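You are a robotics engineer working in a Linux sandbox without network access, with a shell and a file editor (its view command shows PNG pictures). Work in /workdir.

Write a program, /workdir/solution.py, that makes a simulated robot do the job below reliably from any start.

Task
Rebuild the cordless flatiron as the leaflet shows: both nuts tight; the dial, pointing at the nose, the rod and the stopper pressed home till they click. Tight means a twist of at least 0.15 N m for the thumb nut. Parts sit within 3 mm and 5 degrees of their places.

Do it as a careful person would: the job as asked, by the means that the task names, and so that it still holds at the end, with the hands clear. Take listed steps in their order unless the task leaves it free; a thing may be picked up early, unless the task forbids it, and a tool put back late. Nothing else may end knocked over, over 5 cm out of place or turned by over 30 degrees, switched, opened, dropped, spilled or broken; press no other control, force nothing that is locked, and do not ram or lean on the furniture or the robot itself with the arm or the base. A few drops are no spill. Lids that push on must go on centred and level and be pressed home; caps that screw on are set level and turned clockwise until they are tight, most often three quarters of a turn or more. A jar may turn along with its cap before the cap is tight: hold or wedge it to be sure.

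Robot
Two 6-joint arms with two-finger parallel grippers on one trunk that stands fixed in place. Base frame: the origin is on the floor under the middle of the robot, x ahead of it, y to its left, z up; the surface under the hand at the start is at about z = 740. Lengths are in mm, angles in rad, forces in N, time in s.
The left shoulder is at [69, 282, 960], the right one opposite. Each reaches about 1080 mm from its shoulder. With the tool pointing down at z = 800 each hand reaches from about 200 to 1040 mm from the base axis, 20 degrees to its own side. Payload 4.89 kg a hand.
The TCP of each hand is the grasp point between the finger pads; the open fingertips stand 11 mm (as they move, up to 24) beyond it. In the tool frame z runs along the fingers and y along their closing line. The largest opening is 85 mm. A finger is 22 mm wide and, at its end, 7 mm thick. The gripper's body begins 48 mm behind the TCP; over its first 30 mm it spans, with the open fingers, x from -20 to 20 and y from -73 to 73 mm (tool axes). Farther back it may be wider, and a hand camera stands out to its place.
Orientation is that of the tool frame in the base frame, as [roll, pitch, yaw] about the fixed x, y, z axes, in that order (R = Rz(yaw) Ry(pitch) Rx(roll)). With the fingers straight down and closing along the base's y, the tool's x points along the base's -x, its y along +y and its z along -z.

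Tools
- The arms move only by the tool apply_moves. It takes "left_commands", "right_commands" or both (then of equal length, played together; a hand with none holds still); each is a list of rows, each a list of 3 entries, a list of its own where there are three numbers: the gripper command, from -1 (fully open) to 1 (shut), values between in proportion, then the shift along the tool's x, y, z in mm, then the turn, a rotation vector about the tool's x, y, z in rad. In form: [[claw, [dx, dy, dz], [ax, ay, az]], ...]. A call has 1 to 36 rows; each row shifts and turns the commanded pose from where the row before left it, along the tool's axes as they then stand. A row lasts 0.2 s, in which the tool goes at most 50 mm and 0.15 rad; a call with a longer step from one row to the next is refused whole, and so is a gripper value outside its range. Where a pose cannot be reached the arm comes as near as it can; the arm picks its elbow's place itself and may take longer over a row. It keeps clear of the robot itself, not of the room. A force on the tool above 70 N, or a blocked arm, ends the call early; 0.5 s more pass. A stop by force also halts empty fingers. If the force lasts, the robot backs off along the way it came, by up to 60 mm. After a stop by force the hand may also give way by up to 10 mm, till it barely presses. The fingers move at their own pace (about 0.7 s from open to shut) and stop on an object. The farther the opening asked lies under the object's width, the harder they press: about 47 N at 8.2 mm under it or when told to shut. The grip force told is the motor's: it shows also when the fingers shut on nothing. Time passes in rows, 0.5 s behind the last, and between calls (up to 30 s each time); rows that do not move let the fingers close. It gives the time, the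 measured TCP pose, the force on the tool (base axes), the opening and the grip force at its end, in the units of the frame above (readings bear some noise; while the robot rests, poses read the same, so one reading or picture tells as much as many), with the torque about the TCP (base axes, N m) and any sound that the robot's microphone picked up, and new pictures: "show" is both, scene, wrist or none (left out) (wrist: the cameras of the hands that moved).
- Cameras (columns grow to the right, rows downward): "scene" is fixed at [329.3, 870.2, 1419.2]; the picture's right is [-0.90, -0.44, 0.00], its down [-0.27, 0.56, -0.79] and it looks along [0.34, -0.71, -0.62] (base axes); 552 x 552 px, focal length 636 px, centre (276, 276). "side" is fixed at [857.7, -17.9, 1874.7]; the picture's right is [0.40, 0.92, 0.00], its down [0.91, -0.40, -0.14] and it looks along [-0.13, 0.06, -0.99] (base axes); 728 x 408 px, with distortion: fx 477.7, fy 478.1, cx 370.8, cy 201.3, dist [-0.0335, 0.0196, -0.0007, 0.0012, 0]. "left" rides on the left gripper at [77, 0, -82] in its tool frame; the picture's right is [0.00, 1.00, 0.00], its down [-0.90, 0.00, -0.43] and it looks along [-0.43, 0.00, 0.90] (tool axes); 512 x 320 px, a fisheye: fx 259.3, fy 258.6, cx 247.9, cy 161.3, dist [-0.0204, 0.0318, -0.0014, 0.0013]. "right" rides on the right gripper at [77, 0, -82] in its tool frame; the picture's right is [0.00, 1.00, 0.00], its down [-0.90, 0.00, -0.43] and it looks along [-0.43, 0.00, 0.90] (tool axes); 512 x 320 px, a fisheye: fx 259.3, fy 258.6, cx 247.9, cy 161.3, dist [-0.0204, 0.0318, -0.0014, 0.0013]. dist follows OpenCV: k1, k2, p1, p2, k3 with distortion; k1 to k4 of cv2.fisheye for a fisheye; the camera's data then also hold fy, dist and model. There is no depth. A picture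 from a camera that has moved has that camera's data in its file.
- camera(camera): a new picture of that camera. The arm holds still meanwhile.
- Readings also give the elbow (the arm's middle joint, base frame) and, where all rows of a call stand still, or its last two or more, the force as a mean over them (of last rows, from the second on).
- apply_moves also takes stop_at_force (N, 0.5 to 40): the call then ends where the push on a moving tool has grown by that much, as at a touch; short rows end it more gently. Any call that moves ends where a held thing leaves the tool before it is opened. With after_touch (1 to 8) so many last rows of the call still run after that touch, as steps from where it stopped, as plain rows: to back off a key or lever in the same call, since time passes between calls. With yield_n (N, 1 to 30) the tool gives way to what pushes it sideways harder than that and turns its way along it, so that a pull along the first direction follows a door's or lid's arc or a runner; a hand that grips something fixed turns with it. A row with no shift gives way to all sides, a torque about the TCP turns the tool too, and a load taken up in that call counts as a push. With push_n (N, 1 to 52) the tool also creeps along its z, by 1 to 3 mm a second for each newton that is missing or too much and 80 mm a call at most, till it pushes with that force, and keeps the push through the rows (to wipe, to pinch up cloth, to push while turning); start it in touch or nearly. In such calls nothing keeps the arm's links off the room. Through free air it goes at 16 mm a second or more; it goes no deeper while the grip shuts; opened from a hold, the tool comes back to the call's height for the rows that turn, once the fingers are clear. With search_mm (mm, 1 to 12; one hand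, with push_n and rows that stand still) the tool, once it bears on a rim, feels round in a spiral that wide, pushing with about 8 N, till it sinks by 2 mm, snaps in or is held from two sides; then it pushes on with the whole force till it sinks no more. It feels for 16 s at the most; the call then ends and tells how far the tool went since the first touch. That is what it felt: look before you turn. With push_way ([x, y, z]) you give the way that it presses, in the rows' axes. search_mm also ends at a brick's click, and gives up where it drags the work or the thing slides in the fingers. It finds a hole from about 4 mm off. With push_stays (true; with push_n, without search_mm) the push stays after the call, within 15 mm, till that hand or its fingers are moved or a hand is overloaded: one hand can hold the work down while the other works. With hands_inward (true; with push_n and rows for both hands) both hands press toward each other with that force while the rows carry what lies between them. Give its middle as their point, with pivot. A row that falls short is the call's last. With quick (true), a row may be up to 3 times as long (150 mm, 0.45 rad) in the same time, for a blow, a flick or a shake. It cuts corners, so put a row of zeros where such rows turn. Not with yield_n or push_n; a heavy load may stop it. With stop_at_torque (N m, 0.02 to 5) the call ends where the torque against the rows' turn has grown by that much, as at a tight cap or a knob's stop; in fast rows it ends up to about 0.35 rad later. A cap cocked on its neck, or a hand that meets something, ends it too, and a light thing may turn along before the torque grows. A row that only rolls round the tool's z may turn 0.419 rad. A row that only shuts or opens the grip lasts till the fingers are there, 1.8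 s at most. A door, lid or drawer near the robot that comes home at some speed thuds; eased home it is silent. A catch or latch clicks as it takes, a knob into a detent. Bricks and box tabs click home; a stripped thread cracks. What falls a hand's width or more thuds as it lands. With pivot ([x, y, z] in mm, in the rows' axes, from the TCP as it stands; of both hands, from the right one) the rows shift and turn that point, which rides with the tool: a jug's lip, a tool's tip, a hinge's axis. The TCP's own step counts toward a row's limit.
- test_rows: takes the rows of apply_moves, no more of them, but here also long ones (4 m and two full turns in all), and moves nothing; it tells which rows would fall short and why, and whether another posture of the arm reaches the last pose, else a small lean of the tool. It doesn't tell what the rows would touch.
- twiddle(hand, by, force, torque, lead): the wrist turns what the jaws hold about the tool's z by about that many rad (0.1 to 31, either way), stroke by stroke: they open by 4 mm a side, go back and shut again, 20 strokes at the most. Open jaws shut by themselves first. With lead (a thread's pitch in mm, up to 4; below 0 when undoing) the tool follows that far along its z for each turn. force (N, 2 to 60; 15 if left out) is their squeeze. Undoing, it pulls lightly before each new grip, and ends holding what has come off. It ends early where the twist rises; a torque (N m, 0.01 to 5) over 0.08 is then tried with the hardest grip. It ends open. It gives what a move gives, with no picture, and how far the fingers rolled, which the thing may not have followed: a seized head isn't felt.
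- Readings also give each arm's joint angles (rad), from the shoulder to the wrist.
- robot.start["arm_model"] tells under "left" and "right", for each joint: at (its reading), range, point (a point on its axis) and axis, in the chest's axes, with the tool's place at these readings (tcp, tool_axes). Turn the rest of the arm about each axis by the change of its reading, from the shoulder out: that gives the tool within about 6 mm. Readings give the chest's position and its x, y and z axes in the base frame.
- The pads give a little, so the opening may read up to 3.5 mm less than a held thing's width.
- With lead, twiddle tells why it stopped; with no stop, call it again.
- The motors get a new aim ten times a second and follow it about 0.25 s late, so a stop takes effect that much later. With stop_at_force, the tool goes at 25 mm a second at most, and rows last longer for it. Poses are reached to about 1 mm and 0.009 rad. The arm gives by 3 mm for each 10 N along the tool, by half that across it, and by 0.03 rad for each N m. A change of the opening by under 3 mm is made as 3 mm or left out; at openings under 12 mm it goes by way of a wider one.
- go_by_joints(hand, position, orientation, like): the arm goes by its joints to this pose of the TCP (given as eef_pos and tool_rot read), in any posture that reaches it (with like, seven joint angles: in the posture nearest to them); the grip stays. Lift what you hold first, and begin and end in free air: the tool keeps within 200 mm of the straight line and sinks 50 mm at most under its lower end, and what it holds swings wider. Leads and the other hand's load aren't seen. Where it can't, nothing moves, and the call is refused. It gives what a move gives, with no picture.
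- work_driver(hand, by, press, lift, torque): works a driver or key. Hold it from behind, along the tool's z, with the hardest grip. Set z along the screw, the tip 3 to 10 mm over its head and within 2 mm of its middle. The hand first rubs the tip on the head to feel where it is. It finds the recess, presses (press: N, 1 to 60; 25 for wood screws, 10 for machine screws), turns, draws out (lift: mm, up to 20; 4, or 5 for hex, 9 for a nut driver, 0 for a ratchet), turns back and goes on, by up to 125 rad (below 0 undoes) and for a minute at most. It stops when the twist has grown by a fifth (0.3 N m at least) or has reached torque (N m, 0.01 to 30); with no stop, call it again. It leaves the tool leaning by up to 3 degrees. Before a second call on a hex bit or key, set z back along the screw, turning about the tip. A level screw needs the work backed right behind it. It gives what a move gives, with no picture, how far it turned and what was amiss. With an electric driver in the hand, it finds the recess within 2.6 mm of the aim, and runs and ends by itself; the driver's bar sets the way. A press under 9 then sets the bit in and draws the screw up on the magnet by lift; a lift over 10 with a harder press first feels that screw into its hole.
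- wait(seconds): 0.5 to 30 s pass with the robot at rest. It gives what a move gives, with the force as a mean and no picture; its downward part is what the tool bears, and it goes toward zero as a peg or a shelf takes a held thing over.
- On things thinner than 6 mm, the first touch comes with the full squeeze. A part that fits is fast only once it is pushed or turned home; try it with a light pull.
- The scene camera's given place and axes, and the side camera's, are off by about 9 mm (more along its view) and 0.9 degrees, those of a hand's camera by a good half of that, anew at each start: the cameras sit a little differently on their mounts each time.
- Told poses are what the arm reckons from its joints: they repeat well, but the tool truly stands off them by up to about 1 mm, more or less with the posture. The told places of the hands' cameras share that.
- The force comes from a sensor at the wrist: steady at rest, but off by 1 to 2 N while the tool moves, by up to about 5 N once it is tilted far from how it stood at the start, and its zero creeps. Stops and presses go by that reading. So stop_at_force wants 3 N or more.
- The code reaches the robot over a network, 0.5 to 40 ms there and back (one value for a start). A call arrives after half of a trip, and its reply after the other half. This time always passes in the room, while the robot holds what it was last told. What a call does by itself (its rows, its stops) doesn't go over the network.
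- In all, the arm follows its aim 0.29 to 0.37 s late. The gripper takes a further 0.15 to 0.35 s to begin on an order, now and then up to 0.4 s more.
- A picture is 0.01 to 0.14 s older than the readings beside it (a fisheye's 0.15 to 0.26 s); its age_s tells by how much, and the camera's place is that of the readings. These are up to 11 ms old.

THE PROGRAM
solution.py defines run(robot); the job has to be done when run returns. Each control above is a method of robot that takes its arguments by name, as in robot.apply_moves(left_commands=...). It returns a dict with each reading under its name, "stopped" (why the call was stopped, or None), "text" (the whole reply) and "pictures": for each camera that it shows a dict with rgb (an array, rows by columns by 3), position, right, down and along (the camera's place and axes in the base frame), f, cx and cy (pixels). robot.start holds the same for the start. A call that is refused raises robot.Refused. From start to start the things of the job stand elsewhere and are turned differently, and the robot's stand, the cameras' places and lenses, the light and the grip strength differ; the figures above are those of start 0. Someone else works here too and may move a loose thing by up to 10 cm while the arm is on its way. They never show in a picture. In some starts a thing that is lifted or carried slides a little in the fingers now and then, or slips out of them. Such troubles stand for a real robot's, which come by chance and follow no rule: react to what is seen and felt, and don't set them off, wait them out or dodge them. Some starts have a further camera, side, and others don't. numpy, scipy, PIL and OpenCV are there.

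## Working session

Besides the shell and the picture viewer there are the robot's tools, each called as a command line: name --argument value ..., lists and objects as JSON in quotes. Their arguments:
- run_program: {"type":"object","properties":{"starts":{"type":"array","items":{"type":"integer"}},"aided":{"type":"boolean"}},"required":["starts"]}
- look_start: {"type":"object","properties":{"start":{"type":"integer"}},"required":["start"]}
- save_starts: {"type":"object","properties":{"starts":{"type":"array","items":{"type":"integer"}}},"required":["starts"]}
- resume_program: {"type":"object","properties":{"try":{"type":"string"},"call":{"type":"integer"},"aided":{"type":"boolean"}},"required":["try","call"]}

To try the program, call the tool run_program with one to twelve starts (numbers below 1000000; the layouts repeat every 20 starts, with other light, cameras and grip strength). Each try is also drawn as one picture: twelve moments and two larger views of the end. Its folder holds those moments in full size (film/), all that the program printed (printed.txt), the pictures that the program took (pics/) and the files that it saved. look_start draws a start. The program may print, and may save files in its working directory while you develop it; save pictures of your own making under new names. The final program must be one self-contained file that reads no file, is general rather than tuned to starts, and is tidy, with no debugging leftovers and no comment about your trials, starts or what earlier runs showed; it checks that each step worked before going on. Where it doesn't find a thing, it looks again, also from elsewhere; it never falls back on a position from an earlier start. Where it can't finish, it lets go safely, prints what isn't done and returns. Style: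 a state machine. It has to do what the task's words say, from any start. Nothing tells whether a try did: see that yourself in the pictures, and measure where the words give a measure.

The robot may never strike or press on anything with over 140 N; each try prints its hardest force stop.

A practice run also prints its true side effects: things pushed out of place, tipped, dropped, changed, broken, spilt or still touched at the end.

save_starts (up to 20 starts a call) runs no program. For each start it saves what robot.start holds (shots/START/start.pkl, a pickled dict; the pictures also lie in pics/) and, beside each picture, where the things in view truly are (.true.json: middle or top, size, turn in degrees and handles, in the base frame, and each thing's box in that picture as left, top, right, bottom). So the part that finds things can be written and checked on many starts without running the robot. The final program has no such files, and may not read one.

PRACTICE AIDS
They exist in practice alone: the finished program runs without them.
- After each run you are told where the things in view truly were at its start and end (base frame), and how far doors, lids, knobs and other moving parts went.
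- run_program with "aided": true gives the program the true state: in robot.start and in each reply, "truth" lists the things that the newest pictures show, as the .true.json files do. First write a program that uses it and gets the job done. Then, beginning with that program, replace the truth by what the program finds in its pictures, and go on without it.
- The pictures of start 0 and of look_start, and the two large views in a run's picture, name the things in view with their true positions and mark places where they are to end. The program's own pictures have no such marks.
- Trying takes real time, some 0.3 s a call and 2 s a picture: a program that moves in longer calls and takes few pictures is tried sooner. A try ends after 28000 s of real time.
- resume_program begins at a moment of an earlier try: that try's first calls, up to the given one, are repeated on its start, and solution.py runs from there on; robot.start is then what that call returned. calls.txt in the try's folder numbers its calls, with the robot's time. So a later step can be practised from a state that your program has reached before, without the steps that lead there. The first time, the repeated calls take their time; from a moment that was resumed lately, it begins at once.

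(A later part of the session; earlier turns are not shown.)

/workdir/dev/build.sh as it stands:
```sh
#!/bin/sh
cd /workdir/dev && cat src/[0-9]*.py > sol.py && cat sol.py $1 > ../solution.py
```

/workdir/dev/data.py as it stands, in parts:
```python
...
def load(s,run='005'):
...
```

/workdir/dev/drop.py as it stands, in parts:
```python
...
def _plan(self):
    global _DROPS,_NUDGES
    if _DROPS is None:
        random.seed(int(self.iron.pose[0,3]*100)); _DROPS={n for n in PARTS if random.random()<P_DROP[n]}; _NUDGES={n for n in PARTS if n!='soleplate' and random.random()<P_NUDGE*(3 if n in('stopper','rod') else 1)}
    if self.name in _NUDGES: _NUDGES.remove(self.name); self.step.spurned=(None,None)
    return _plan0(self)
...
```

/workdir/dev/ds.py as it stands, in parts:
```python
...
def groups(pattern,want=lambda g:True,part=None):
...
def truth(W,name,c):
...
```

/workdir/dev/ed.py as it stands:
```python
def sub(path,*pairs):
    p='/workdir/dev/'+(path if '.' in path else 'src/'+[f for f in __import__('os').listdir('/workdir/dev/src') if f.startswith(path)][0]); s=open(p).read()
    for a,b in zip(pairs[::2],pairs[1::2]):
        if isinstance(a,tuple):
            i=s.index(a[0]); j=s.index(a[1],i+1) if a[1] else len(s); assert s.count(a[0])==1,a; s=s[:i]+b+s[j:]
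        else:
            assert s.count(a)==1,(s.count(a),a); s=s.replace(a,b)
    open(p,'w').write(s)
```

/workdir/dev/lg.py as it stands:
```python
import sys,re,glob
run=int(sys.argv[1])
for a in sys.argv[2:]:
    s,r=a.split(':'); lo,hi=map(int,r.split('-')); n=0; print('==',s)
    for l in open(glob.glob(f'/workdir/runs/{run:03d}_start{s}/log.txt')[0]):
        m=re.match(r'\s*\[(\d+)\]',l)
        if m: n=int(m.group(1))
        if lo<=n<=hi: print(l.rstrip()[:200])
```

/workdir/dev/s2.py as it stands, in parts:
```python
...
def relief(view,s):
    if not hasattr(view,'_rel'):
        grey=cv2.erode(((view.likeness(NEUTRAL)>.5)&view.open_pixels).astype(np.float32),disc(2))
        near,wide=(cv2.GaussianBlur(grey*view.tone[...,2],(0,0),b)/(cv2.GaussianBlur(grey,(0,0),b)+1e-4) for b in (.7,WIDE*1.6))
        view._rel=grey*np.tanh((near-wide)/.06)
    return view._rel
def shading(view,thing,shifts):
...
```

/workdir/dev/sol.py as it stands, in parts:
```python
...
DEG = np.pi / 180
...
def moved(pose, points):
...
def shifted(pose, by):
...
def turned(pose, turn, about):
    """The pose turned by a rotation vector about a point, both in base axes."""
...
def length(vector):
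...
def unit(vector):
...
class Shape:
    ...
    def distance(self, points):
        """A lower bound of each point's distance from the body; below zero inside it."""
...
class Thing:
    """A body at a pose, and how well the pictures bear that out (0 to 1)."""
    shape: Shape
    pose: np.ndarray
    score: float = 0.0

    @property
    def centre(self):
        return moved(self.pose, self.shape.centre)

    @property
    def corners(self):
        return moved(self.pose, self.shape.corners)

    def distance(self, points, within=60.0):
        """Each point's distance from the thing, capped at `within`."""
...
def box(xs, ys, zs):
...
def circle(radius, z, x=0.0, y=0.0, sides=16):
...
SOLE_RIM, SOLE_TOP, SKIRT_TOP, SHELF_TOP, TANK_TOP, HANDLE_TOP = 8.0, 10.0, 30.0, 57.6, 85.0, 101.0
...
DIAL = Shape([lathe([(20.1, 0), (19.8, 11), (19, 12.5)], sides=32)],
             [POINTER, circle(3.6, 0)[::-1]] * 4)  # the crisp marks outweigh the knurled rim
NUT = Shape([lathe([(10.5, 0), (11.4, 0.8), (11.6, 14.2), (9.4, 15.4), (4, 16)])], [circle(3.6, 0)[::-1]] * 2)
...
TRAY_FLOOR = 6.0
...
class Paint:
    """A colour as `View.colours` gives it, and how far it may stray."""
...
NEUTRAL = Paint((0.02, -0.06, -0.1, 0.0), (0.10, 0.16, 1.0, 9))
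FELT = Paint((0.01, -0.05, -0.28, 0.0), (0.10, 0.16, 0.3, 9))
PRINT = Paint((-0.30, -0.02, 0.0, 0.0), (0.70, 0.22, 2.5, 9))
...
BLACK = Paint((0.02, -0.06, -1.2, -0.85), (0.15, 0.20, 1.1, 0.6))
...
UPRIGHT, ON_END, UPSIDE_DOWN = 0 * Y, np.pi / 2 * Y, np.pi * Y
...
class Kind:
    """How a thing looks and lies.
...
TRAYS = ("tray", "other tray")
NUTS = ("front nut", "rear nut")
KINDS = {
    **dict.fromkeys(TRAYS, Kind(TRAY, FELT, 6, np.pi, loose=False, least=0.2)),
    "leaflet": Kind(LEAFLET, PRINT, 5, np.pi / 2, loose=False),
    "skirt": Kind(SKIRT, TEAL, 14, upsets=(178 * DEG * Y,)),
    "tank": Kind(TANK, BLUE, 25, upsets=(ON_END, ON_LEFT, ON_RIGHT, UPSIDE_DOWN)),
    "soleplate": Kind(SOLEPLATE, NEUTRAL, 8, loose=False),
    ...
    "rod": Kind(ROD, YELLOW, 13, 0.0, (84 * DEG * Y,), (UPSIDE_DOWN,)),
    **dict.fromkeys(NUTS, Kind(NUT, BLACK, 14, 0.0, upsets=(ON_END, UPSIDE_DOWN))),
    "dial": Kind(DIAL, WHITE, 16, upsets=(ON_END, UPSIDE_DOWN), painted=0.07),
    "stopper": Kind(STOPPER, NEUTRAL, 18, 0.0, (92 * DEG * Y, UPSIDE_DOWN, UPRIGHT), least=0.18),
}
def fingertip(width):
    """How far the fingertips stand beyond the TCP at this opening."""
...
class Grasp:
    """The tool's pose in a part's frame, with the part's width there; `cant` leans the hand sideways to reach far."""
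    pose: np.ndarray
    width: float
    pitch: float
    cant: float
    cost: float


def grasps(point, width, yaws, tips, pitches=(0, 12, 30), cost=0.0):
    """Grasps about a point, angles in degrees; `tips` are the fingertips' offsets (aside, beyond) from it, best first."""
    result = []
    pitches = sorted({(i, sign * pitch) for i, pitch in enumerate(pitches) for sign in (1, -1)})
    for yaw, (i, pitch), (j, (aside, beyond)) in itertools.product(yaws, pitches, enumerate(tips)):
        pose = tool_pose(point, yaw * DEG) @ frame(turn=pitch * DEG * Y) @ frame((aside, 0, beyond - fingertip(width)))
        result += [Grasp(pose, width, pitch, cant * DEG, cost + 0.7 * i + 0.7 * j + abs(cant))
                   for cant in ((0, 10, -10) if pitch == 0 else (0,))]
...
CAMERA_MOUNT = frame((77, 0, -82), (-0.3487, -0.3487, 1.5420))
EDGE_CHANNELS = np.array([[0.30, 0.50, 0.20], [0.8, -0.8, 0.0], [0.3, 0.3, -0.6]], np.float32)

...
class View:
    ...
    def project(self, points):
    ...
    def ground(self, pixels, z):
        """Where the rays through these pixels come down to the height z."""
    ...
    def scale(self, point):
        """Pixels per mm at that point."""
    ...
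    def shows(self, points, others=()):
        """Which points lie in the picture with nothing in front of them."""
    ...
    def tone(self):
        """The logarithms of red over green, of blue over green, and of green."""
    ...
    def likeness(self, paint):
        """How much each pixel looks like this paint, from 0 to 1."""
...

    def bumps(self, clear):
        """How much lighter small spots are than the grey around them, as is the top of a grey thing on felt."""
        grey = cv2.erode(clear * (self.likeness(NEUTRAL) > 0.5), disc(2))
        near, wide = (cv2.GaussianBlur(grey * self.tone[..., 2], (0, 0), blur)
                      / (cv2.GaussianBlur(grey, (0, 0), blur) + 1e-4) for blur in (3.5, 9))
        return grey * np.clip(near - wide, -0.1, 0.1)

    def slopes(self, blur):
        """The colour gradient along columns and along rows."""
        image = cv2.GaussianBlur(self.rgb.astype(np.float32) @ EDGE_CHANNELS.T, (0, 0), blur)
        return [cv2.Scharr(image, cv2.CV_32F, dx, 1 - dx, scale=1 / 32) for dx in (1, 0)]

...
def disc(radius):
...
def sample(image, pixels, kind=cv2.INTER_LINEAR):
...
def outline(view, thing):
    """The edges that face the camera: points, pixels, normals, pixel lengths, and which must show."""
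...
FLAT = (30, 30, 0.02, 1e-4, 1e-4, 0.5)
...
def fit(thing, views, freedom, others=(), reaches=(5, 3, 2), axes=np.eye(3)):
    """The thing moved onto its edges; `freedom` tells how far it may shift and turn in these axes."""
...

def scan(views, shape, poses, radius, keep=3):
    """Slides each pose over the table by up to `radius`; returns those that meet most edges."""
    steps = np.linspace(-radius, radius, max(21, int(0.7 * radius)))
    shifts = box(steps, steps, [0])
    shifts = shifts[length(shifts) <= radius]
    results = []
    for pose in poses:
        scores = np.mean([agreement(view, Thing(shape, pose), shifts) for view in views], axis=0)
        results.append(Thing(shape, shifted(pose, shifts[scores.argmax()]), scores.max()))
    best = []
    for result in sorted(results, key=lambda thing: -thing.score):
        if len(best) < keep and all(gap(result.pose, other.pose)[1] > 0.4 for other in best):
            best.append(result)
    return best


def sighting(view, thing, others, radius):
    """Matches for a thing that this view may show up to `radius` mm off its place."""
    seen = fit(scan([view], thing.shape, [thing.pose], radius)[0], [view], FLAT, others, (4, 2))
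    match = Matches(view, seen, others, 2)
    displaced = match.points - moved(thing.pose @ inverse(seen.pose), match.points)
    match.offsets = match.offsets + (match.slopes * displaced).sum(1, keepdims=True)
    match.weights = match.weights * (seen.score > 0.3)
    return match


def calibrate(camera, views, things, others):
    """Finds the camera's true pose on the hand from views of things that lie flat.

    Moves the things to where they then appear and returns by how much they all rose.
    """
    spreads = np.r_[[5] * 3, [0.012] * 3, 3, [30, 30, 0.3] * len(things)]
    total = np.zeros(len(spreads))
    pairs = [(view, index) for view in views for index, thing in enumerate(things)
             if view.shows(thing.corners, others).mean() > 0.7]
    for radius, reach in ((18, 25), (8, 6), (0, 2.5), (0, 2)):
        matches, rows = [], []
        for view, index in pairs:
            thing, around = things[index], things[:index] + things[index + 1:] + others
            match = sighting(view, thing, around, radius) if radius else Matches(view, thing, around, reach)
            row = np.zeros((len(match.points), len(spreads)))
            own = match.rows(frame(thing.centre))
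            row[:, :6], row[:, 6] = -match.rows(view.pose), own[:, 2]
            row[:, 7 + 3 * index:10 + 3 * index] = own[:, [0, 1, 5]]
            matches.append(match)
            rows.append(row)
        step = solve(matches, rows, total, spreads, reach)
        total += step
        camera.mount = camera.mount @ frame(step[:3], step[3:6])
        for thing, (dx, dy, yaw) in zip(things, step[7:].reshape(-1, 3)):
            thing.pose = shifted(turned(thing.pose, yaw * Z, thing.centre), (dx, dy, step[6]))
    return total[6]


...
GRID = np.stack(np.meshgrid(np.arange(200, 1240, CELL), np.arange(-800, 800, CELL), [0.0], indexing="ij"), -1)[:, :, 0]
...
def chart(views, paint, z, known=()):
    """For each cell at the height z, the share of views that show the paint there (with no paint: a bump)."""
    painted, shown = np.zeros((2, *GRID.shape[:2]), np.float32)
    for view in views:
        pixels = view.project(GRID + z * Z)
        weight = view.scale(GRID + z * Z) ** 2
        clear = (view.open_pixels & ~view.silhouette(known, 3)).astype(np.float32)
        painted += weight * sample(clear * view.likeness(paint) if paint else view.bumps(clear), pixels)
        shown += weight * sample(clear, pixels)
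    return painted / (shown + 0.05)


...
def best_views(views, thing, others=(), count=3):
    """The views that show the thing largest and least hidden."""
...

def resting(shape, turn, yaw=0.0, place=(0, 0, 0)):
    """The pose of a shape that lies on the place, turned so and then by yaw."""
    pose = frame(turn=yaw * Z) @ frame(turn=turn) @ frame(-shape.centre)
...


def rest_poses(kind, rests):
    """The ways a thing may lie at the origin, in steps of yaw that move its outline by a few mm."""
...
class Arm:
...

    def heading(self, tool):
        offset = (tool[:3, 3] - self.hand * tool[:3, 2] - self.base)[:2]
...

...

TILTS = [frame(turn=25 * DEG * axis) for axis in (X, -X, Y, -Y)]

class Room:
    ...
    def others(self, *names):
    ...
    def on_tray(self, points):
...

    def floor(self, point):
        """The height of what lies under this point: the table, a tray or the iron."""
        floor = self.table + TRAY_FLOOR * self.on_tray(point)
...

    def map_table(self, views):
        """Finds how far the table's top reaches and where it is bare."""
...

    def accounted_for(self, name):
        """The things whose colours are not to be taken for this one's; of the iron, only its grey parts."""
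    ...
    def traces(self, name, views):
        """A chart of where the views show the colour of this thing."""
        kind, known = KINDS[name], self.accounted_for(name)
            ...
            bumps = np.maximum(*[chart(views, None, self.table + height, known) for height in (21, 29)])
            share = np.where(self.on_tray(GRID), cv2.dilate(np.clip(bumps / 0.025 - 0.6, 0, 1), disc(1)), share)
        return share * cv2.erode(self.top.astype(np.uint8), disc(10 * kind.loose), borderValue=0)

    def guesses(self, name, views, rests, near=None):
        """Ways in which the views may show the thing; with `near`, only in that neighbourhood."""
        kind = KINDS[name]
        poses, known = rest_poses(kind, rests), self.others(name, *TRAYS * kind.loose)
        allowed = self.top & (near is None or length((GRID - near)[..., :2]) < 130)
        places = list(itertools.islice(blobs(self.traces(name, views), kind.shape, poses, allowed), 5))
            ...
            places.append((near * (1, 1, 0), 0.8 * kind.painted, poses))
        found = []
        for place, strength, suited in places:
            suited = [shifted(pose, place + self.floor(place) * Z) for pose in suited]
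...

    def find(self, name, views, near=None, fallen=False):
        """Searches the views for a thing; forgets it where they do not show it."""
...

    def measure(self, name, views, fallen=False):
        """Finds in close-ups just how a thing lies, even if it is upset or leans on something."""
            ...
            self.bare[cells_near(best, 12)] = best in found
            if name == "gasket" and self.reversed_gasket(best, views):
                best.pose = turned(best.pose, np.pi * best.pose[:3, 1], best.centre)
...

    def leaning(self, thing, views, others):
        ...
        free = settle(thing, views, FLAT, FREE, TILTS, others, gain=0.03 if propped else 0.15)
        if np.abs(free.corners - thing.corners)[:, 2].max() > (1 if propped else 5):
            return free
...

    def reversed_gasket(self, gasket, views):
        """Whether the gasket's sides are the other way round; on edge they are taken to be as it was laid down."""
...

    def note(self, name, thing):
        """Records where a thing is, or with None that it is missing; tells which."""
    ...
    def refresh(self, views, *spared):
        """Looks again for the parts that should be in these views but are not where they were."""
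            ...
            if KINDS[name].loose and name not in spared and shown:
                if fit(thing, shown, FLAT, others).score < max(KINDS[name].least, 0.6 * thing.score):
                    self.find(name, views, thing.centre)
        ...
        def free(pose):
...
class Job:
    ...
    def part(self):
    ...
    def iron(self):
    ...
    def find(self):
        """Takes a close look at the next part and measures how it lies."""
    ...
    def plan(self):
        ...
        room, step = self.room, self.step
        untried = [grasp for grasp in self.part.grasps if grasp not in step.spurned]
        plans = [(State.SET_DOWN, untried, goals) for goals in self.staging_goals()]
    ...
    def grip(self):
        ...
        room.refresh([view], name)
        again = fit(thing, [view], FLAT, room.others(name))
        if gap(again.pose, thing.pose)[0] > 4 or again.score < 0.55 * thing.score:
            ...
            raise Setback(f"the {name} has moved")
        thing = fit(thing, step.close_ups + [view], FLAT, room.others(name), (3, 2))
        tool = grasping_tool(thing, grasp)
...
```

View /workdir/m.png

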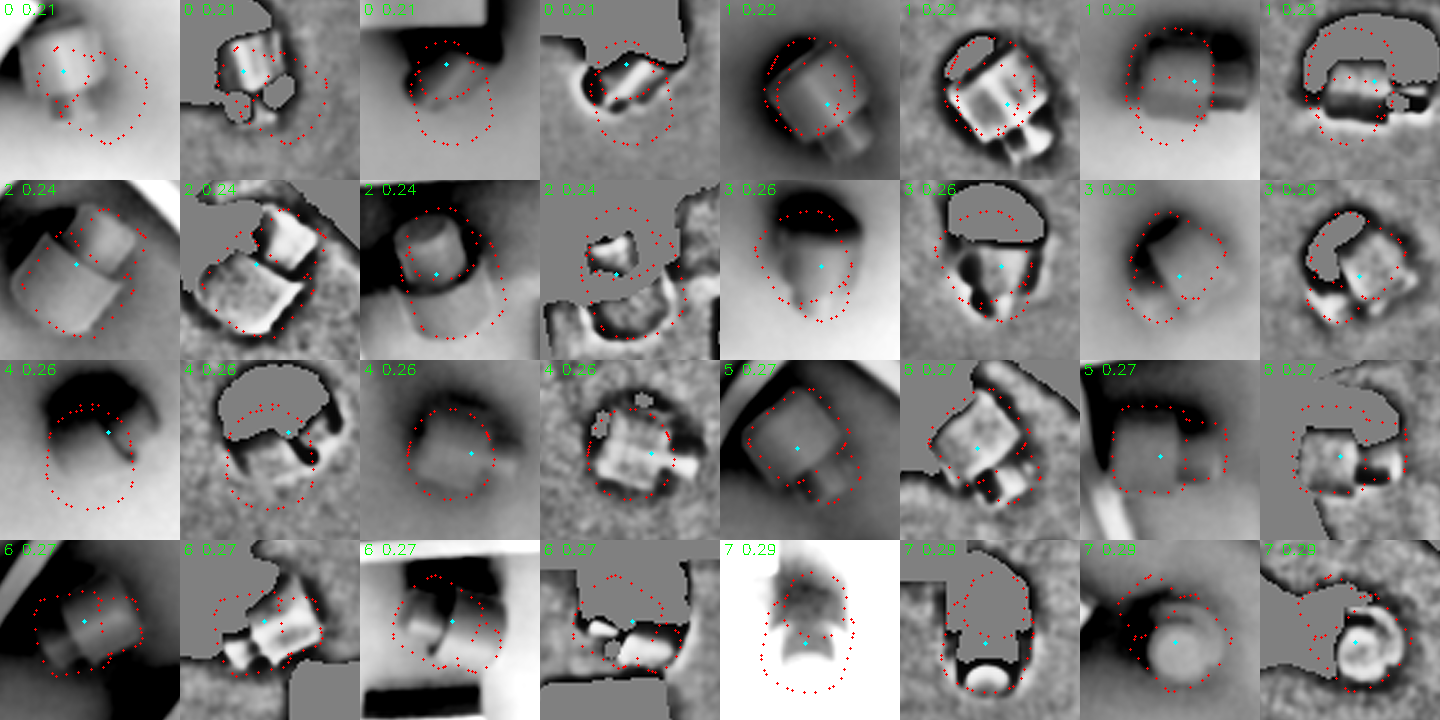

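```bash
cd /workdir/dev; export OMP_NUM_THREADS=1 OPENBLAS_NUM_THREADS=1; python - <<'E'
from ed import sub
sub('s2.py','view.likeness(NEUTRAL)>.5','view.likeness(Paint((0.03,-0.07,0,0),(0.13,0.19,9,9)))>.5','np.tanh((near-wide)/.06)','np.tanh((near-wide)/float(os.environ.get("TH",.08)))')
E
for e in "WIDE=2.5" "WIDE=1.5 TH=.05" "WIDE=4 TH=.15"; do echo $e; (env $e python s2.py 0 & env $e python s2.py 1; wait); python s3.py | grep -A2 True; done
```

```text
WIDE=2.5
calibrate True 31 [0.43 0.43 0.43 0.47 0.5  0.51 0.52] wrong tilt 0 [0.86 1.56 2.91 0.66 0.95 1.42]
    F 1 [0.4  0.37 0.36 0.32 0.2 ]
    F 2 [0.43 0.38 0.37 0.36 0.36 0.35 0.35]
--
search True 6 [0.39 0.6  0.69 0.71 0.73 0.75] wrong tilt 0 [0.87 4.14 5.74 1.61 5.75 7.67]
    F 1 [0.39 0.36 0.35 0.24 0.23 0.23 0.22]
    F 2 [0.35 0.3  0.25 0.21 0.2  0.2  0.2 ]
--
find True 42 [0.3  0.4  0.4  0.41 0.42 0.43 0.43] wrong tilt 1 [0.94 1.58 4.93 0.7  1.19 4.67]
    F 1 [0.43 0.36 0.36 0.36 0.35 0.34 0.32]
    F 2 [0.32 0.3  0.3  0.3  0.29 0.29 0.28]
WIDE=1.5 TH=.05
calibrate True 31 [0.4  0.4  0.44 0.45 0.45 0.47 0.47] wrong tilt 0 [0.68 1.19 2.91 0.66 0.95 1.42]
    F 1 [0.34 0.32 0.31 0.31 0.2  0.15 0.12]
    F 2 [0.34 0.34 0.33 0.32 0.29 0.28 0.27]
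--
search True 6 [0.35 0.51 0.6  0.62 0.67 0.69] wrong tilt 0 [1.32 3.29 4.9  2.13 6.04 7.67]
    F 1 [0.36 0.31 0.3  0.23 0.22 0.19 0.18]
    F 2 [0.32 0.25 0.23 0.21 0.21 0.2  0.18]
--
find True 42 [0.25 0.29 0.31 0.32 0.32 0.34 0.34] wrong tilt 1 [1.07 1.81 4.53 0.73 1.36 4.31]
    F 1 [0.36 0.33 0.33 0.33 0.32 0.27 0.26]
    F 2 [0.26 0.25 0.24 0.24 0.21 0.21 0.21]
WIDE=4 TH=.15
calibrate True 31 [0.42 0.45 0.45 0.49 0.5  0.5  0.51] wrong tilt 2 [1.08 1.86 2.91 0.66 1.42 3.39]
    F 1 [0.46 0.46 0.37 0.37 0.09 0.08 0.05]
    F 2 [0.4  0.38 0.38 0.37 0.37 0.37 0.37]
--
search True 5 [0.61 0.67 0.72 0.72 0.75] wrong tilt 0 [1.38 2.07 2.47 2.11 2.81 3.21]
    F 1 [0.33 0.33 0.32 0.3  0.29 0.29 0.26]
    F 2 [0.3  0.28 0.26 0.26 0.25 0.22 0.2 ]
--
find True 42 [0.34 0.43 0.44 0.47 0.47 0.48 0.48] wrong tilt 1 [0.89 1.55 2.39 0.69 1.01 2.43]
    F 1 [0.44 0.35 0.35 0.34 0.34 0.34 0.32]
    F 2 [0.34 0.33 0.32 0.31 0.3  0.3  0.3 ]
```

```bash
cd /workdir/dev; export OMP_NUM_THREADS=1 OPENBLAS_NUM_THREADS=1; python - <<'E'
from ed import sub
sub('20','''FELT = Paint(''','''ANY_GREY = Paint((0.03, -0.07, 0.0, 0.0), (0.13, 0.19, 9, 9))
FELT = Paint(''','''Kind(NUT, BLACK, 14, 0.0, upsets=(ON_END, UPSIDE_DOWN))''','''Kind(NUT, BLACK, 14, 0.0, upsets=(ON_END,))''','''UPSIDE_DOWN, UPRIGHT), least=0.18)''','''UPSIDE_DOWN, UPRIGHT), least=0.3)''')
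sub('30',('''    def bumps(self, clear):''','''    def slopes(self'''),'''    def grey_contrast(self, clear, fine, coarse):
        """How much lighter spots of grey are than the grey around them, as is the top of a grey thing on felt."""
        grey = cv2.erode(np.float32(clear * (self.likeness(ANY_GREY) > 0.5)), disc(2))
        near, wide = (cv2.GaussianBlur(grey * self.tone[..., 2], (0, 0), blur)
                      / (cv2.GaussianBlur(grey, (0, 0), blur) + 1e-4) for blur in (fine, coarse))
        return grey * np.tanh((near - wide) / 0.15)

    @cached_property
    def relief(self):
        return self.grey_contrast(self.open_pixels, 0.7, RELIEF_SIZE)

''','''EDGE_CHANNELS =''','''RELIEF_SIZE = 6.4
EDGE_CHANNELS =''',('''def scan(views''','''        results.append(Thing(shape, shifted'''),'''def shading(view, thing, shifts):
    """How well the picture's light and shade match those of a grey thing lit from above, for each shift."""
    middle, half = view.project(thing.centre), int(1.3 * thing.shape.radius * view.scale(thing.centre))
    pixels = np.indices((2 * half + 1,) * 2).T + middle - half
    away = length((view.ground(pixels, thing.corners[:, 2].min()) - thing.centre)[..., :2])
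    light = np.ascontiguousarray(1 - 3 / (1 + (away / 10) ** 2) ** 1.5, np.float32)
    for hull in sorted(thing.shape.hulls, key=lambda hull: -length(moved(thing.pose, hull.points.mean(0)) - view.eye)):
        faces, normals = moved(thing.pose, hull.points)[hull.simplices], hull.equations[:, :3] @ thing.pose[:3, :3].T
        facing = (normals * (view.eye - faces[:, 0])).sum(1) > 0
        for corners, up in zip(np.int32(16 * (view.project(faces[facing]) - pixels[0, 0])), normals[facing, 2]):
            cv2.fillConvexPoly(light, corners, up, shift=4)
    near, wide = (cv2.GaussianBlur(light, (0, 0), blur)[::2, ::2].ravel() for blur in (1.6, RELIEF_SIZE))
    wanted = np.tanh(5 * (near - wide))
    seen = sample(view.relief, pixels[::2, ::2].reshape(-1, 1, 2) + view.project(thing.centre + shifts) - middle)
    return unit(wanted) @ seen / np.sqrt((seen * seen + NF).sum(0))


def scan(views, shape, poses, radius, keep=3, rating=agreement):
    """Slides each pose over the table by up to `radius`; returns those that are rated best."""
    steps = np.linspace(-radius, radius, max(21, int(0.7 * radius)))
    shifts = box(steps, steps, [0])
    shifts = shifts[length(shifts) <= radius]
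    results = []
    for pose in poses:
        scores = np.mean([rating(view, Thing(shape, pose), shifts) for view in views], axis=0)
''','''def sighting(view''','''def fit_by_shading(thing, views):
    poses = [turned(thing.pose, yaw * DEG * Z, thing.centre) for yaw in range(-10, 11, 5)]
    return scan(views, thing.shape, poses, 5, 1, shading)[0]


def sighting(view''','''    """Finds the camera's true pose on the hand from views of things that lie flat.

    Moves the things to where they then appear and returns by how much they all rose.
    """''','''    """Finds the camera's true pose on the hand from views of things that lie flat, and corrects their poses."""''','''step[6]))
    return total[6]
''','''step[6]))
''','''RELIEF_SIZE = 6.4
''','''RELIEF_SIZE = 6.4
NF = float(__import__("os").environ.get("NF", 0.02))
''')
sub('35','''else view.bumps(clear), pixels)''','''else view.grey_contrast(clear, 3.5, 9), pixels)''','''def resting(shape''','''def shows_thread(nut, view):
    """Whether the middle of the nut's upper face is dark, as is the hole in its underside."""
    rings = view.project(moved(fit(nut, [view], FLAT).pose, [circle(radius, NUT.high[2]) for radius in (1.5, 6.5)]))
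    middle, face = sample(view.rgb.sum(2, dtype=np.float32), rings).mean(1)
    return middle < 0.6 * face


SHOWS_UNDERSIDE = {"gasket": shows_chamfer, **dict.fromkeys(NUTS, shows_thread)}


def resting(shape''')
sub('50','''np.clip(bumps / 0.025 - 0.6, 0, 1)''','''np.clip(5 * bumps - 0.6, 0, 1)''',('''        found = []
        for place, strength, suited in places:''','''    def find(self'''),'''        found = [thing for place in places for thing in self.guesses_at(name, views, *place)]
        return sorted(found, key=lambda thing: -thing.score)

    def guesses_at(self, name, views, place, strength, poses):
        """The best ways to lay the thing on a place where its colour shows with that strength."""
        kind = KINDS[name]
        known, radius = self.others(name, *TRAYS * kind.loose), 11 + 0.13 * kind.shape.radius
        poses = [shifted(pose, place + self.floor(place) * Z) for pose in poses]
        chosen = best_views(views, Thing(kind.shape, poses[0]), known)
        chosen = [view for view in chosen if view.camera is chosen[0].camera]
        if len(chosen) < (2 if name == "stopper" else 1):
            return []
        if self.camouflaged(name, place):
            return [fit_by_shading(scan(chosen, kind.shape, poses, radius, 1, shading)[0], chosen)]
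        found = [fit(guess, chosen, FLAT, known) for guess in scan(chosen, kind.shape, poses, radius, KEEP)]
        return [Thing(kind.shape, thing.pose, thing.score * min(1.0, strength / kind.painted)) for thing in found]

    def camouflaged(self, name, place):
        """Whether the thing lies grey on grey there, so that its shading shows it better than its outline."""
        return name == "stopper" and self.on_tray(place)

    def refit(self, name, views, others, reaches=(5, 3, 2)):
        """The thing as these views show it, near to where it was."""
        thing = self.things[name]
        if self.camouflaged(name, thing.centre):
            return fit_by_shading(thing, views)
        return fit(thing, views, FLAT, others, reaches)

'''.replace('KEEP','keep').replace('views, place, strength, poses)','views, keep, place, strength, poses)').replace('views, *place)','views, 2 + len(rests), *place)'),'''        poses, known = rest_poses(kind, rests), self.others(name, *TRAYS * kind.loose)
''','''        poses = rest_poses(kind, rests)
''','''name == "gasket" and self.reversed_gasket(best, views):''','''name in SHOWS_UNDERSIDE and self.reversed(name, best, views):''',('''    def reversed_gasket''','''    def note('''),'''    def reversed(self, name, thing, views):
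        """Whether the thing's faces are the other way round; on edge they are taken to be as it was laid down."""
        if thing.pose[2, 2] > 0.99:
            return all(SHOWS_UNDERSIDE[name](thing, view) for view in views)
        return thing.pose[:2, 2] @ self.things[name].pose[:2, 2] < -0.7

''','''if fit(thing, shown, FLAT, others).score <''','''if self.refit(name, shown, others).score <''','''        if np.abs(free.corners - thing.corners)[:, 2].max() > (1 if propped else 5):''','''        if free.score > thing.score and np.abs(free.corners - thing.corners)[:, 2].max() > (1 if propped else 5):''')
sub('70','''fit(thing, [view], FLAT, room.others(name))''','''room.refit(name, [view], room.others(name))''','''fit(thing, step.close_ups + [view], FLAT, room.others(name), (3, 2))''','''room.refit(name, step.close_ups + [view], room.others(name), (3, 2))''')
E
sh build.sh drop.py; cat > s5.py <<'E'
from ds import *
name='stopper'; out=[]; cnt={}
if len(sys.argv)>1:
  for tag,g,room,W in groups('*',lambda g:g['state']=='calibrate' or (g['name']==name and g['state']!='check'),int(sys.argv[1])):
    kind=KINDS[name]; W=W[-6:]
    near=room.things[name].centre if g['state']=='find' and name in room.things else None
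    if near is not None and not room.on_tray(near):
        cnt[tag[:6]]=cnt.get(tag[:6],0)+1
        if cnt[tag[:6]]>3: continue
    F=room.guesses(name,W,kind.rests,near); T=truth(W,name,np.zeros(3))
    vis=T and sum(v.shows(np.array([T['centre']])+9*Z,room.others(name))[0] for v in W)
    out.append((tag,g['state'],vis,[(t.score,length(t.centre-T['centre']) if T else 999,bool(room.on_tray(t.centre)),t.centre) for t in F]))
  pickle.dump(out,open(f's5_{sys.argv[1]}.pkl','wb'))
else:
  np.set_printoptions(precision=2); O=pickle.load(open('s5_0.pkl','rb'))+pickle.load(open('s5_1.pkl','rb'))
  for st in('calibrate','search','find'):
    G=[o for o in O if o[1]==st]
    for tray in(True,False):
        T=[max(t) for t in ([(f[0],f[1]) for f in o[3] if f[1]<8 and f[2]==tray] for o in G) if t]; F=[max(t) for t in ([f[0] for f in o[3] if f[1]>20 and f[2]==tray] for o in G) if t]
        print(st,tray,len(T),np.sort([t[0] for t in T])[:6],'err',np.sort([t[1] for t in T])[-3:],'F',np.sort(F)[::-1][:6])
    print('  missed',[(o[0],int(o[2])) for o in G if o[2] and o[2]>1 and not(o[3] and o[3][0][1]<8)])
E
for e in NF=.02 NF=.08; do echo $e; (env $e python s5.py 0 & env $e python s5.py 1; wait); python s5.py; done
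```

```text
NF=.02
calibrate True 31 [0.42 0.45 0.45 0.49 0.5  0.5 ] err [2.34 2.36 2.52] F [0.4  0.38 0.37 0.37 0.36 0.36]
calibrate False 3 [0.53 0.65 0.71] err [1.1  1.12 1.42] F [0.24]
  missed []
search True 5 [0.39 0.61 0.68 0.72 0.72] err [1.36 1.79 6.84] F [0.33 0.27 0.21 0.2  0.19]
search False 2 [0.57 0.64] err [0.76 0.99] F [0.38 0.19]
  missed []
find True 46 [0.34 0.43 0.44 0.46 0.48 0.48] err [1.88 1.88 2.48] F [0.34 0.33 0.32 0.31 0.3  0.3 ]
find False 38 [0.47 0.53 0.55 0.57 0.58 0.58] err [1.5  1.55 1.72] F [0.61 0.14 0.1  0.1  0.07]
  missed []
NF=.08
calibrate True 31 [0.37 0.39 0.39 0.43 0.44 0.44] err [2.34 2.36 2.52] F [0.31 0.3  0.28 0.28 0.28 0.28]
calibrate False 3 [0.53 0.65 0.71] err [1.1  1.12 1.42] F [0.24]
  missed []
search True 5 [0.32 0.53 0.59 0.63 0.64] err [1.36 2.43 6.34] F [0.21 0.17 0.14 0.14 0.14]
search False 2 [0.57 0.64] err [0.76 0.99] F [0.38 0.19]
  missed []
find True 46 [0.31 0.36 0.38 0.39 0.4  0.4 ] err [1.88 1.88 2.48] F [0.27 0.23 0.23 0.23 0.23 0.22]
find False 38 [0.47 0.53 0.55 0.57 0.58 0.58] err [1.5  1.55 1.72] F [0.61 0.14 0.1  0.1  0.07]
  missed []
```

```bash
cd /workdir/dev; export OMP_NUM_THREADS=1 OPENBLAS_NUM_THREADS=1; python - <<'E'
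from ed import sub
sub('30','''NF = float(__import__("os").environ.get("NF", 0.02))
''','','seen * seen + NF','seen * seen + 0.08')
sub('20','UPRIGHT), least=0.3)','UPRIGHT), least=0.2)')
import pickle
for o in pickle.load(open('s5_0.pkl','rb'))+pickle.load(open('s5_1.pkl','rb')):
    if any(f[1]>20 and not f[2] and f[0]>.2 for f in o[3]) or (o[1]=='find' and o[3] and o[3][0][1]<8 and o[3][0][0]<.37): print(o[:3],[(round(f[0],2),round(f[1]),f[3].round()) for f in o[3][:2]])
E
sh build.sh drop.py; python lg.py 11 309:48-140 | cut -c1-150 | head -60
```

```text
('11_304:566', 'find', np.int64(2)) [(np.float64(0.36), 0, array([ 664., -336.,  757.])), (np.float64(0.36), 3, array([ 664., -339.,  755.]))]
('11_308:425', 'search', np.int64(0)) [(np.float64(0.38), 241, array([ 922., -132.,  749.])), (np.float64(0.33), 193, array([ 876., -155.,  749.]))]
('11_308:445', 'find', np.int64(0)) [(np.float64(0.61), 397, array([498.,   0., 749.])), (np.float64(0.47), 401, array([496.,   3., 749.]))]
('10_210:34', 'calibrate', np.int64(4)) [(np.float64(0.65), 1, array([ 544., -432.,  755.])), (np.float64(0.53), 3, array([ 547., -432.,  755.]))]
('11_309:714', 'find', np.int64(1)) [(np.float64(0.31), 2, array([ 607., -350.,  755.])), (np.float64(0.25), 5, array([ 607., -353.,  757.]))]
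== 309
[52] t=90 cpu=21 PLAN soleplate r
  plan SET_DOWN pitch 0 cost 0.0 yaw 55.45 lee 0
[52] t=90 cpu=22 GRIP soleplate r
    [55]  z 894.8 F [-0.5  0.6  0.4] w 24.1 g 0.1
    [57] {'stop_at_force': 7} z 835.4 F [-0.2  0.4  0.7] w 24.1 g 0.0
    [58]  z 835.4 F [-0.6  0.3  0.9] w 6.1 g 36.3
[59] t=102 cpu=22 SET_DOWN soleplate r
    [61] {'stop_at_force': 5} z 838.0 F [-0.1  0.8 -5.1] w 6.1 g 36.1
    [62] {'push_n': 4} z 835.9 F [-1.1  1.1 -3.1] w 6.1 g 36.1
    [63]  z 835.2 F [-0.5  0.3  0.6] w 24.1 g 0.1
    [65]  z 905.7 F [-0.2  0.6 -0.1] w 85.3 g 0.1
[65] t=116 cpu=22 CHECK soleplate r
[69] t=121 cpu=23 FIND gasket r
  found [ 561.5 -358.3  750.7] yaw 0.0 tilt 0.0 score 0.77 err [ 0.5 -0.3 -0.3] true yaw 170.0 tilt 0
[73] t=128 cpu=23 PLAN gasket r
  plan MOUNT pitch 0 cost 0.0 yaw 0.0 lee 0
[73] t=128 cpu=24 GRIP gasket r
    [76]  z 800.5 F [0.  0.2 0.5] w 40.3 g 0.1
    [81] {'stop_at_force': 7} z 780.3 F [-0.2  1.9  0. ] w 40.3 g 0.0 stopped in row 5:
  SETBACK grip the fingers met something on their way to the gasket
[81] t=140 cpu=24 RECOVER gasket r
    [83]  z 820.1 F [-0.1  0.7  0.2] w 85.3 g 0.1
[83] t=142 cpu=24 FIND gasket r
  found [ 561.1 -358.7  750.7] yaw -0.0 tilt 0.0 score 0.79 err [ 0.1  0.3 -0.3] true yaw 170.0 tilt 0
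[87] t=148 cpu=25 PLAN gasket r
  plan MOUNT pitch 0 cost 0.0 yaw 15.0 lee 0
[87] t=148 cpu=25 GRIP gasket r
    [90]  z 800.6 F [-0.5  0.4  0. ] w 40.3 g 0.0
    [92] {'stop_at_force': 7} z 778.9 F [-0.4  2.2  1. ] w 40.0 g 0.1 stopped in row 5:
  SETBACK grip the fingers met something on their way to the gasket
[92] t=154 cpu=25 RECOVER gasket r
    [94]  z 818.6 F [-0.3  0.3  0. ] w 85.3 g 0.0
[94] t=157 cpu=25 FIND gasket r
  found [ 561.6 -359.   750.8] yaw 0.0 tilt 0.0 score 0.75 err [ 0.6 -0.  -0.2] true yaw 170.0 tilt 0
[98] t=163 cpu=26 PLAN gasket r
  plan MOUNT pitch 0 cost 0.0 yaw 30.0 lee 0
[98] t=163 cpu=29 GRIP gasket r
    [101]  z 800.7 F [-0.5  0.4  0.9] w 39.6 g 0.1
    [103] {'stop_at_force': 7} z 779.2 F [-0.2  0.7  1.2] w 39.6 g 0.2 stopped in row 5:
  SETBACK grip the fingers met something on their way to the gasket
[103] t=175 cpu=29 RECOVER gasket r
    [105]  z 818.9 F [-0.6  0.5 -0.5] w 85.3 g 0.0
[105] t=178 cpu=29 FIND gasket r
  found [ 561.4 -359.2  750.8] yaw 0.0 tilt 0.0 score 0.78 err [ 0.4 -0.2 -0.2] true yaw 170.0 tilt 0
[109] t=182 cpu=30 PLAN gasket r
  plan MOUNT pitch 0 cost 1.4 yaw -15.0 lee 0
[109] t=182 cpu=34 GRIP gasket r
    [112]  z 800.4 F [-0.8  0.8 -0.4] w 40.3 g 0.0
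    [114] {'stop_at_force': 7} z 783.7 F [-0.6  0.6  1.6] w 40.3 g 0.0 stopped in row 4:
  SETBACK grip the fingers met something on their way to the gasket
[114] t=193 cpu=34 RECOVER gasket r
    [116]  z 823.7 F [-0.4  0.2 -0.2] w 85.0 g 0.0
[116] t=196 cpu=34 FIND gasket r
  found [ 561.5 -359.   750.8] yaw 0.0 tilt 0.0 score 0.79 err [ 0.5 -0.  -0.2] true yaw 170.0 tilt 0
[120] t=200 cpu=34 PLAN gasket r
  plan MOUNT pitch 0 cost 1.4 yaw 0.0 lee 0
[120] t=200 cpu=38 GRIP gasket r
    [123]  z 801.2 F [-0.8  0.6 -0.4] w 40.0 g 0.1
    [126] {'stop_at_force': 7} z 783.4 F [-0.4  0.7  0.7] w 40.0 g 0.1 stopped in row 4:
```

```bash
cd /workdir/dev; export OMP_NUM_THREADS=1 OPENBLAS_NUM_THREADS=1; python - <<'E'
from ed import sub
sub('25','''    cant: float
    cost: float

''','''    cant: float
    cost: float

    @cached_property
    def fingertips(self):
        return moved(self.pose, [(0, side * (self.width / 2 + 4), fingertip(self.width)) for side in (1, -1)])

    def resembles(self, other):
        return length(self.fingertips[:, None] - other.fingertips).min() < 10

''')
sub('70','if grasp not in step.spurned]','if not any(map(grasp.resembles, step.spurned))]')
sub('drop.py','self.step.spurned=(None,None)','self.step.spurned=tuple(self.part.grasps[:2])')
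sub('50','''        return sorted(found, key=lambda thing: -thing.score)

    def guesses_at''','''        return sorted(itertools.filterfalse(self.within_iron, found), key=lambda thing: -thing.score)

    def guesses_at''','''    def camouflaged(''','''    def within_iron(self, thing):
        skin = moved(thing.pose, thing.shape.skin)
        return bool(self.built) and (self.things["soleplate"].distance(skin) < -1).mean() > 0.2

    def camouflaged(''')
sub('40',('''    @property
    def force(self):''','''    def heading('''),'')
E
sh build.sh drop.py; grep -n "dial" /workdir/runs/011_start303/log.txt | head -3; python lg.py 11 303:150-300 | grep -v "^    \[[0-9]*\]  z" | cut -c1-160 | sed -n '/MOUNT dial/,$p' | head -50
```

```text
62:[134] t=214 cpu=27 FIND dial l
64:[139] t=224 cpu=28 PLAN dial r
66:[139] t=224 cpu=28 GRIP dial r
```

```bash
cd /workdir/dev; python lg.py 11 303:145-215 | cut -c1-160 | head -48; K=3 python z4.py 11 303:160-200
```

```text
== 303
    [147] {'stop_at_force': 7} z 770.7 F [ 0.1 -0.5 -0.2] w 59.2 g 0.0
    [148]  z 770.8 F [ 0.1 -0.5  0.1] w 42.0 g 41.2
[149] t=237 cpu=29 MOUNT dial r
  load [-1.   0.1 -0.3] r [0.1 0.1 0.3] 0.79 err [-1.7  0.1  0.6] true yaw 0.0 tilt 0
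  load [-1.   0.1 -0.3] r [0.1 0.1 0.3] 0.79 err [-1.6  0.2  0.7] true yaw 0.0 tilt 0
  iron [551.7   0.7 740. ] -0.81 0.72 err [-0.3 -0.  -0. ] true yaw -1.0 tilt 0
  load [-1.   0.1 -0.3] r [0.1 0.1 0.3] 0.79 err [-0.9 -0.4  0.7] true yaw 0.0 tilt 0
  iron [551.6   1.  740. ] -0.93 0.71 err [-0.4  0.2  0. ] true yaw -1.0 tilt 0
    [157]  z 815.5 F [-0.3 -0.4 -0.2] w 31.6 g 0.1
    [161] {'stop_at_force': 9} z 806.0 F [-0.1 -0.3  0.7] w 32.0 g 0.8 stopped in row 13:
    [162] {'push_n': 7} z 805.9 F [-0.8 -0.1  7.3] w 32.0 g 0.5
    [163] {'push_n': 12, 'search_mm': 4} z 793.4 F [-0.3 -0.6  1.3] w 31.6 g 0.1 the right tool went since the first touch: [2.5, -1.3, -12.8] | stopped in row 
    [164] {'push_n': 7} z 793.3 F [-2.4 -1.8  8.4] w 32.0 g 0.5
  SETBACK mount the dial did not go down into its place
[164] t=270 cpu=29 RECOVER dial r
    [165]  z 793.4 F [-0.5  0.2 -1.1] w 58.8 g 0.1
    [167]  z 829.2 F [-0.6  0.3 -1.4] w 85.2 g 0.0
[167] t=274 cpu=29 CHECK dial r
  iron [551.2   1.1 740. ] -0.88 0.65 err [-0.8  0.4 -0. ] true yaw -1.0 tilt 0
  seated [0.5 0.3 0.4] r[-0.1  0.4 -6.1] 0.13 err [  5.7  20.1 -13.3] true yaw -80.0 tilt 90
  SETBACK check the dial does not show on the iron
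[171] t=279 cpu=29 RECOVER dial r
[171] t=279 cpu=29 FIND dial r
  SETBACK find (missing)
[171] t=279 cpu=29 SEARCH dial r
[175] t=284 cpu=30 FIND dial r
  SETBACK find (missing)
[180] t=293 cpu=32 SEARCH dial l
[185] t=303 cpu=33 FIND dial r
  SETBACK find (missing)
[190] t=312 cpu=35 SEARCH dial l
[195] t=324 cpu=35 FIND dial r
  SETBACK find (missing)
[199] t=330 cpu=37 SEARCH dial r
[203] t=335 cpu=37 FIND dial r
  found [662.1  22.3 765.2] yaw -20.65 tilt 0.0 score 0.62 err [ 29.1  42.3 -24.8] true yaw -80.0 tilt 90
[207] t=341 cpu=39 PLAN dial r
  plan MOUNT pitch 0 cost 10.7 yaw 9.35 lee 0
[207] t=341 cpu=39 GRIP dial r
  SETBACK grip the dial has moved
[209] t=347 cpu=39 RECOVER dial r
[210] t=349 cpu=39 FIND dial r
  found [631.3 -20.7 778.7] yaw -94.45 tilt 81.04 score 0.63 err [ -1.7  -0.7 -11.3] true yaw -80.0 tilt 90
[214] t=354 cpu=40 PLAN dial r
  plan SET_DOWN pitch 45 cost 3.0 yaw 3.44 lee 2.5
[214] t=354 cpu=40 GRIP dial r
  SETBACK grip the dial has moved
```

View /workdir/m.png

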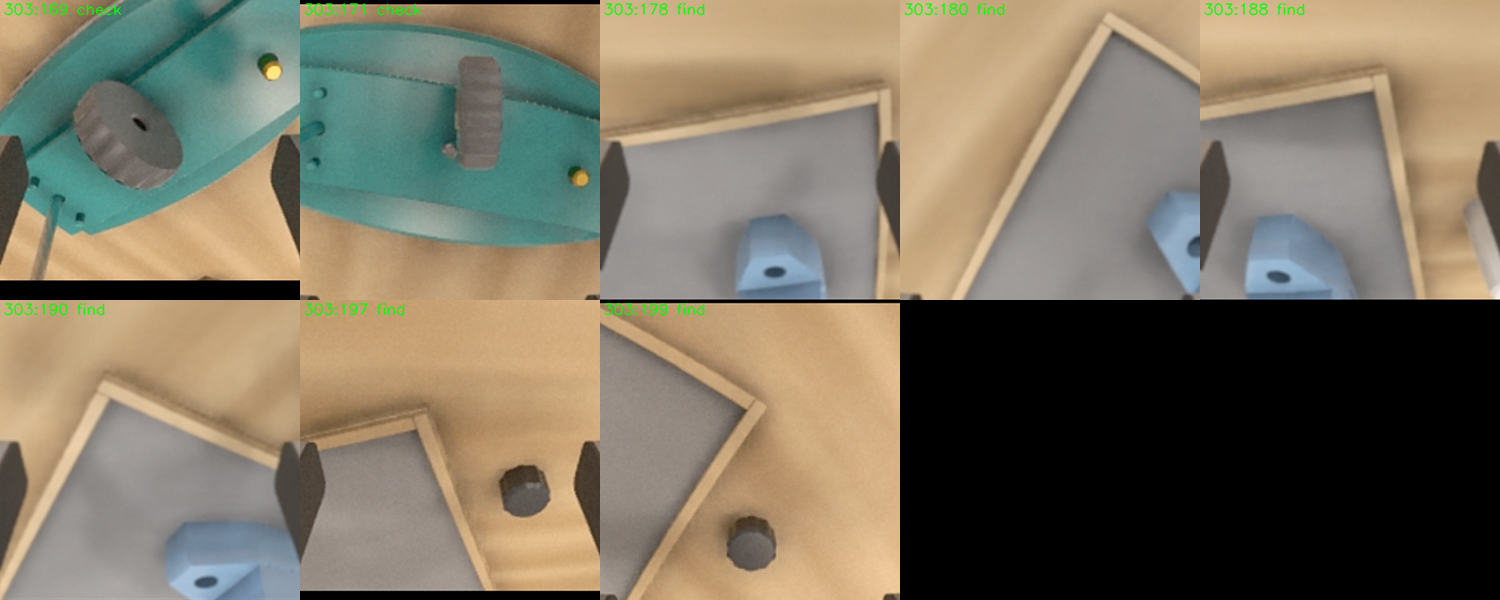

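```bash
cd /workdir/dev; export OMP_NUM_THREADS=1 OPENBLAS_NUM_THREADS=1; python - <<'E'
from ed import sub
sub('50',('''    def floor(self, point):''','''    def map_table'''),'''    def iron_height(self, points):
        """How high the iron's topmost ledge is under each point; 0 beside it."""
        ground = np.reshape(points * (1, 1, 0) + self.table * Z, (-1, 3))
        heights = np.zeros(len(ground))
        for ledge in LEDGES if self.built else ():
            heights[self.things["soleplate"].distance(ground + ledge * Z, 1) < 0.2] = ledge
        return heights.reshape(points.shape[:-1])

    def floor(self, point):
        """The height of what lies under this point: the table, a tray or the iron."""
        return self.table + max(TRAY_FLOOR * self.on_tray(point), self.iron_height(point))

''','''TILTS = [''','''LEDGES = (SOLE_RIM, SOLE_TOP + 6, SOLE_TOP + 9, SKIRT_TOP, SKIRT_TOP + DIAL.high[2], SHELF_TOP, TANK_TOP, HANDLE_TOP)
TILTS = [''',('''        """A chart of where the views show the colour''','''        return share * cv2.erode'''),'''        """A chart of where the views show the colour of this thing; on felt, its white pointer shows the dial."""
        kind, known = KINDS[name], self.accounted_for(name)
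        heights = self.table + kind.chart_height + kind.loose * self.iron_height(GRID)[..., None]
        share = chart(views, kind.paint, heights, known)
        if name == "dial":
            share = np.where(self.on_tray(GRID), share, 2 * kind.painted * chart(views, NEUTRAL, heights, known))
        elif name == "stopper":
            bumps = np.maximum(*[chart(views, None, self.table + height, known) for height in (21, 29)])
            share = np.where(self.on_tray(GRID), cv2.dilate(np.clip(5 * bumps - 0.6, 0, 1), disc(1)), share)
''')
E
sh build.sh drop.py; cat > e1.py <<'E'
# replays all find/search groups: e1.py part pattern [names]
from ds import *
names=sys.argv[3:]; cnt={}; N=0
for tag,g,room,W in groups(sys.argv[2],lambda g:g['state'] in('find','search') and (not names or any(n in g['name'] for n in names)),int(sys.argv[1])):
    name=g['name']; W=W[-2:]; key=tag.split(':')[0],name; cnt[key]=cnt.get(key,0)+1
    if cnt[key]>(3 if name=='stopper' else 8): continue
    if g['state']=='find' and name not in room.things: continue
    c=room.things[name].centre if name in room.things else W[0].ground(W[0].middle,745); T=truth(W,name,c); fallen=cnt[key]>1; N+=1
    if g['state']=='find': room.refresh(W,name); ok=room.measure(name,W,fallen)
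    else: ok=room.find(name,W,fallen=fallen)
    e=room.things.get(name); T=truth(W,name,e.centre) if ok else T
    vis=T and sum(v.shows(np.array([T['centre']])+9*Z,room.others(name))[0] for v in W)
    tilt=ok and np.arccos(np.clip(e.pose[2,2],-1,1))/DEG; f=g['state']=='find'
    bad=(not ok and vis==2) or (ok and (not T or length(e.centre-T['centre'])>(4.5 if f else 15) or (f and abs(tilt-T['tilt'])>8)))
    if bad: print(tag,g['state'],name,'true',T and (T['centre'],T['tilt'],int(vis)),'est',ok and (e.centre.round().tolist(),round(tilt),round(float(e.score),2)),flush=True)
print(N,'groups')
E
time (python e1.py 0 '*' > e1_0.txt 2>&1 & python e1.py 1 '*' > e1_1.txt 2>&1; wait); cat e1_0.txt e1_1.txt | sort
```

```text
10_218:100 find gasket true None est ([642.0, -171.0, 745.0], 180, 0.68)
10_218:121 find gasket true None est ([503.0, -173.0, 745.0], 180, 0.68)
10_218:96 search gasket true None est ([642.0, -171.0, 745.0], 0, 0.81)
11_301:203 search skirt true ([600.0, 159.0, 764.0], 0, 2) est ([605.0, 172.0, 753.0], 0, 0.4)
11_303:643 find rear nut true None est ([520.0, -241.0, 748.0], 180, 0.85)
11_304:304 search tank true ([626.0, 258.0, 777.0], 4, 1) est ([656.0, 274.0, 774.0], 0, 0.39)
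11_304:470 search rear nut true None est ([761.0, -104.0, 748.0], 0, 0.86)
11_304:474 find rear nut true None est ([760.0, -103.0, 748.0], 180, 0.63)
11_306:365 search tank true ([621.0, 278.0, 773.0], 0, 2) est ([603.0, 291.0, 792.0], 90, 0.26)
11_306:451 find front nut true ([583.0, -181.0, 756.0], 12, 2) est ([583.0, -182.0, 754.0], 0, 0.54)
11_308:425 search stopper true ([753.0, -304.0, 755.0], 92, 0) est ([922.0, -132.0, 749.0], 92, 0.38)
287 groups
309 groups
real	6m25.320s
user	11m42.622s
sys	0m7.745s
```

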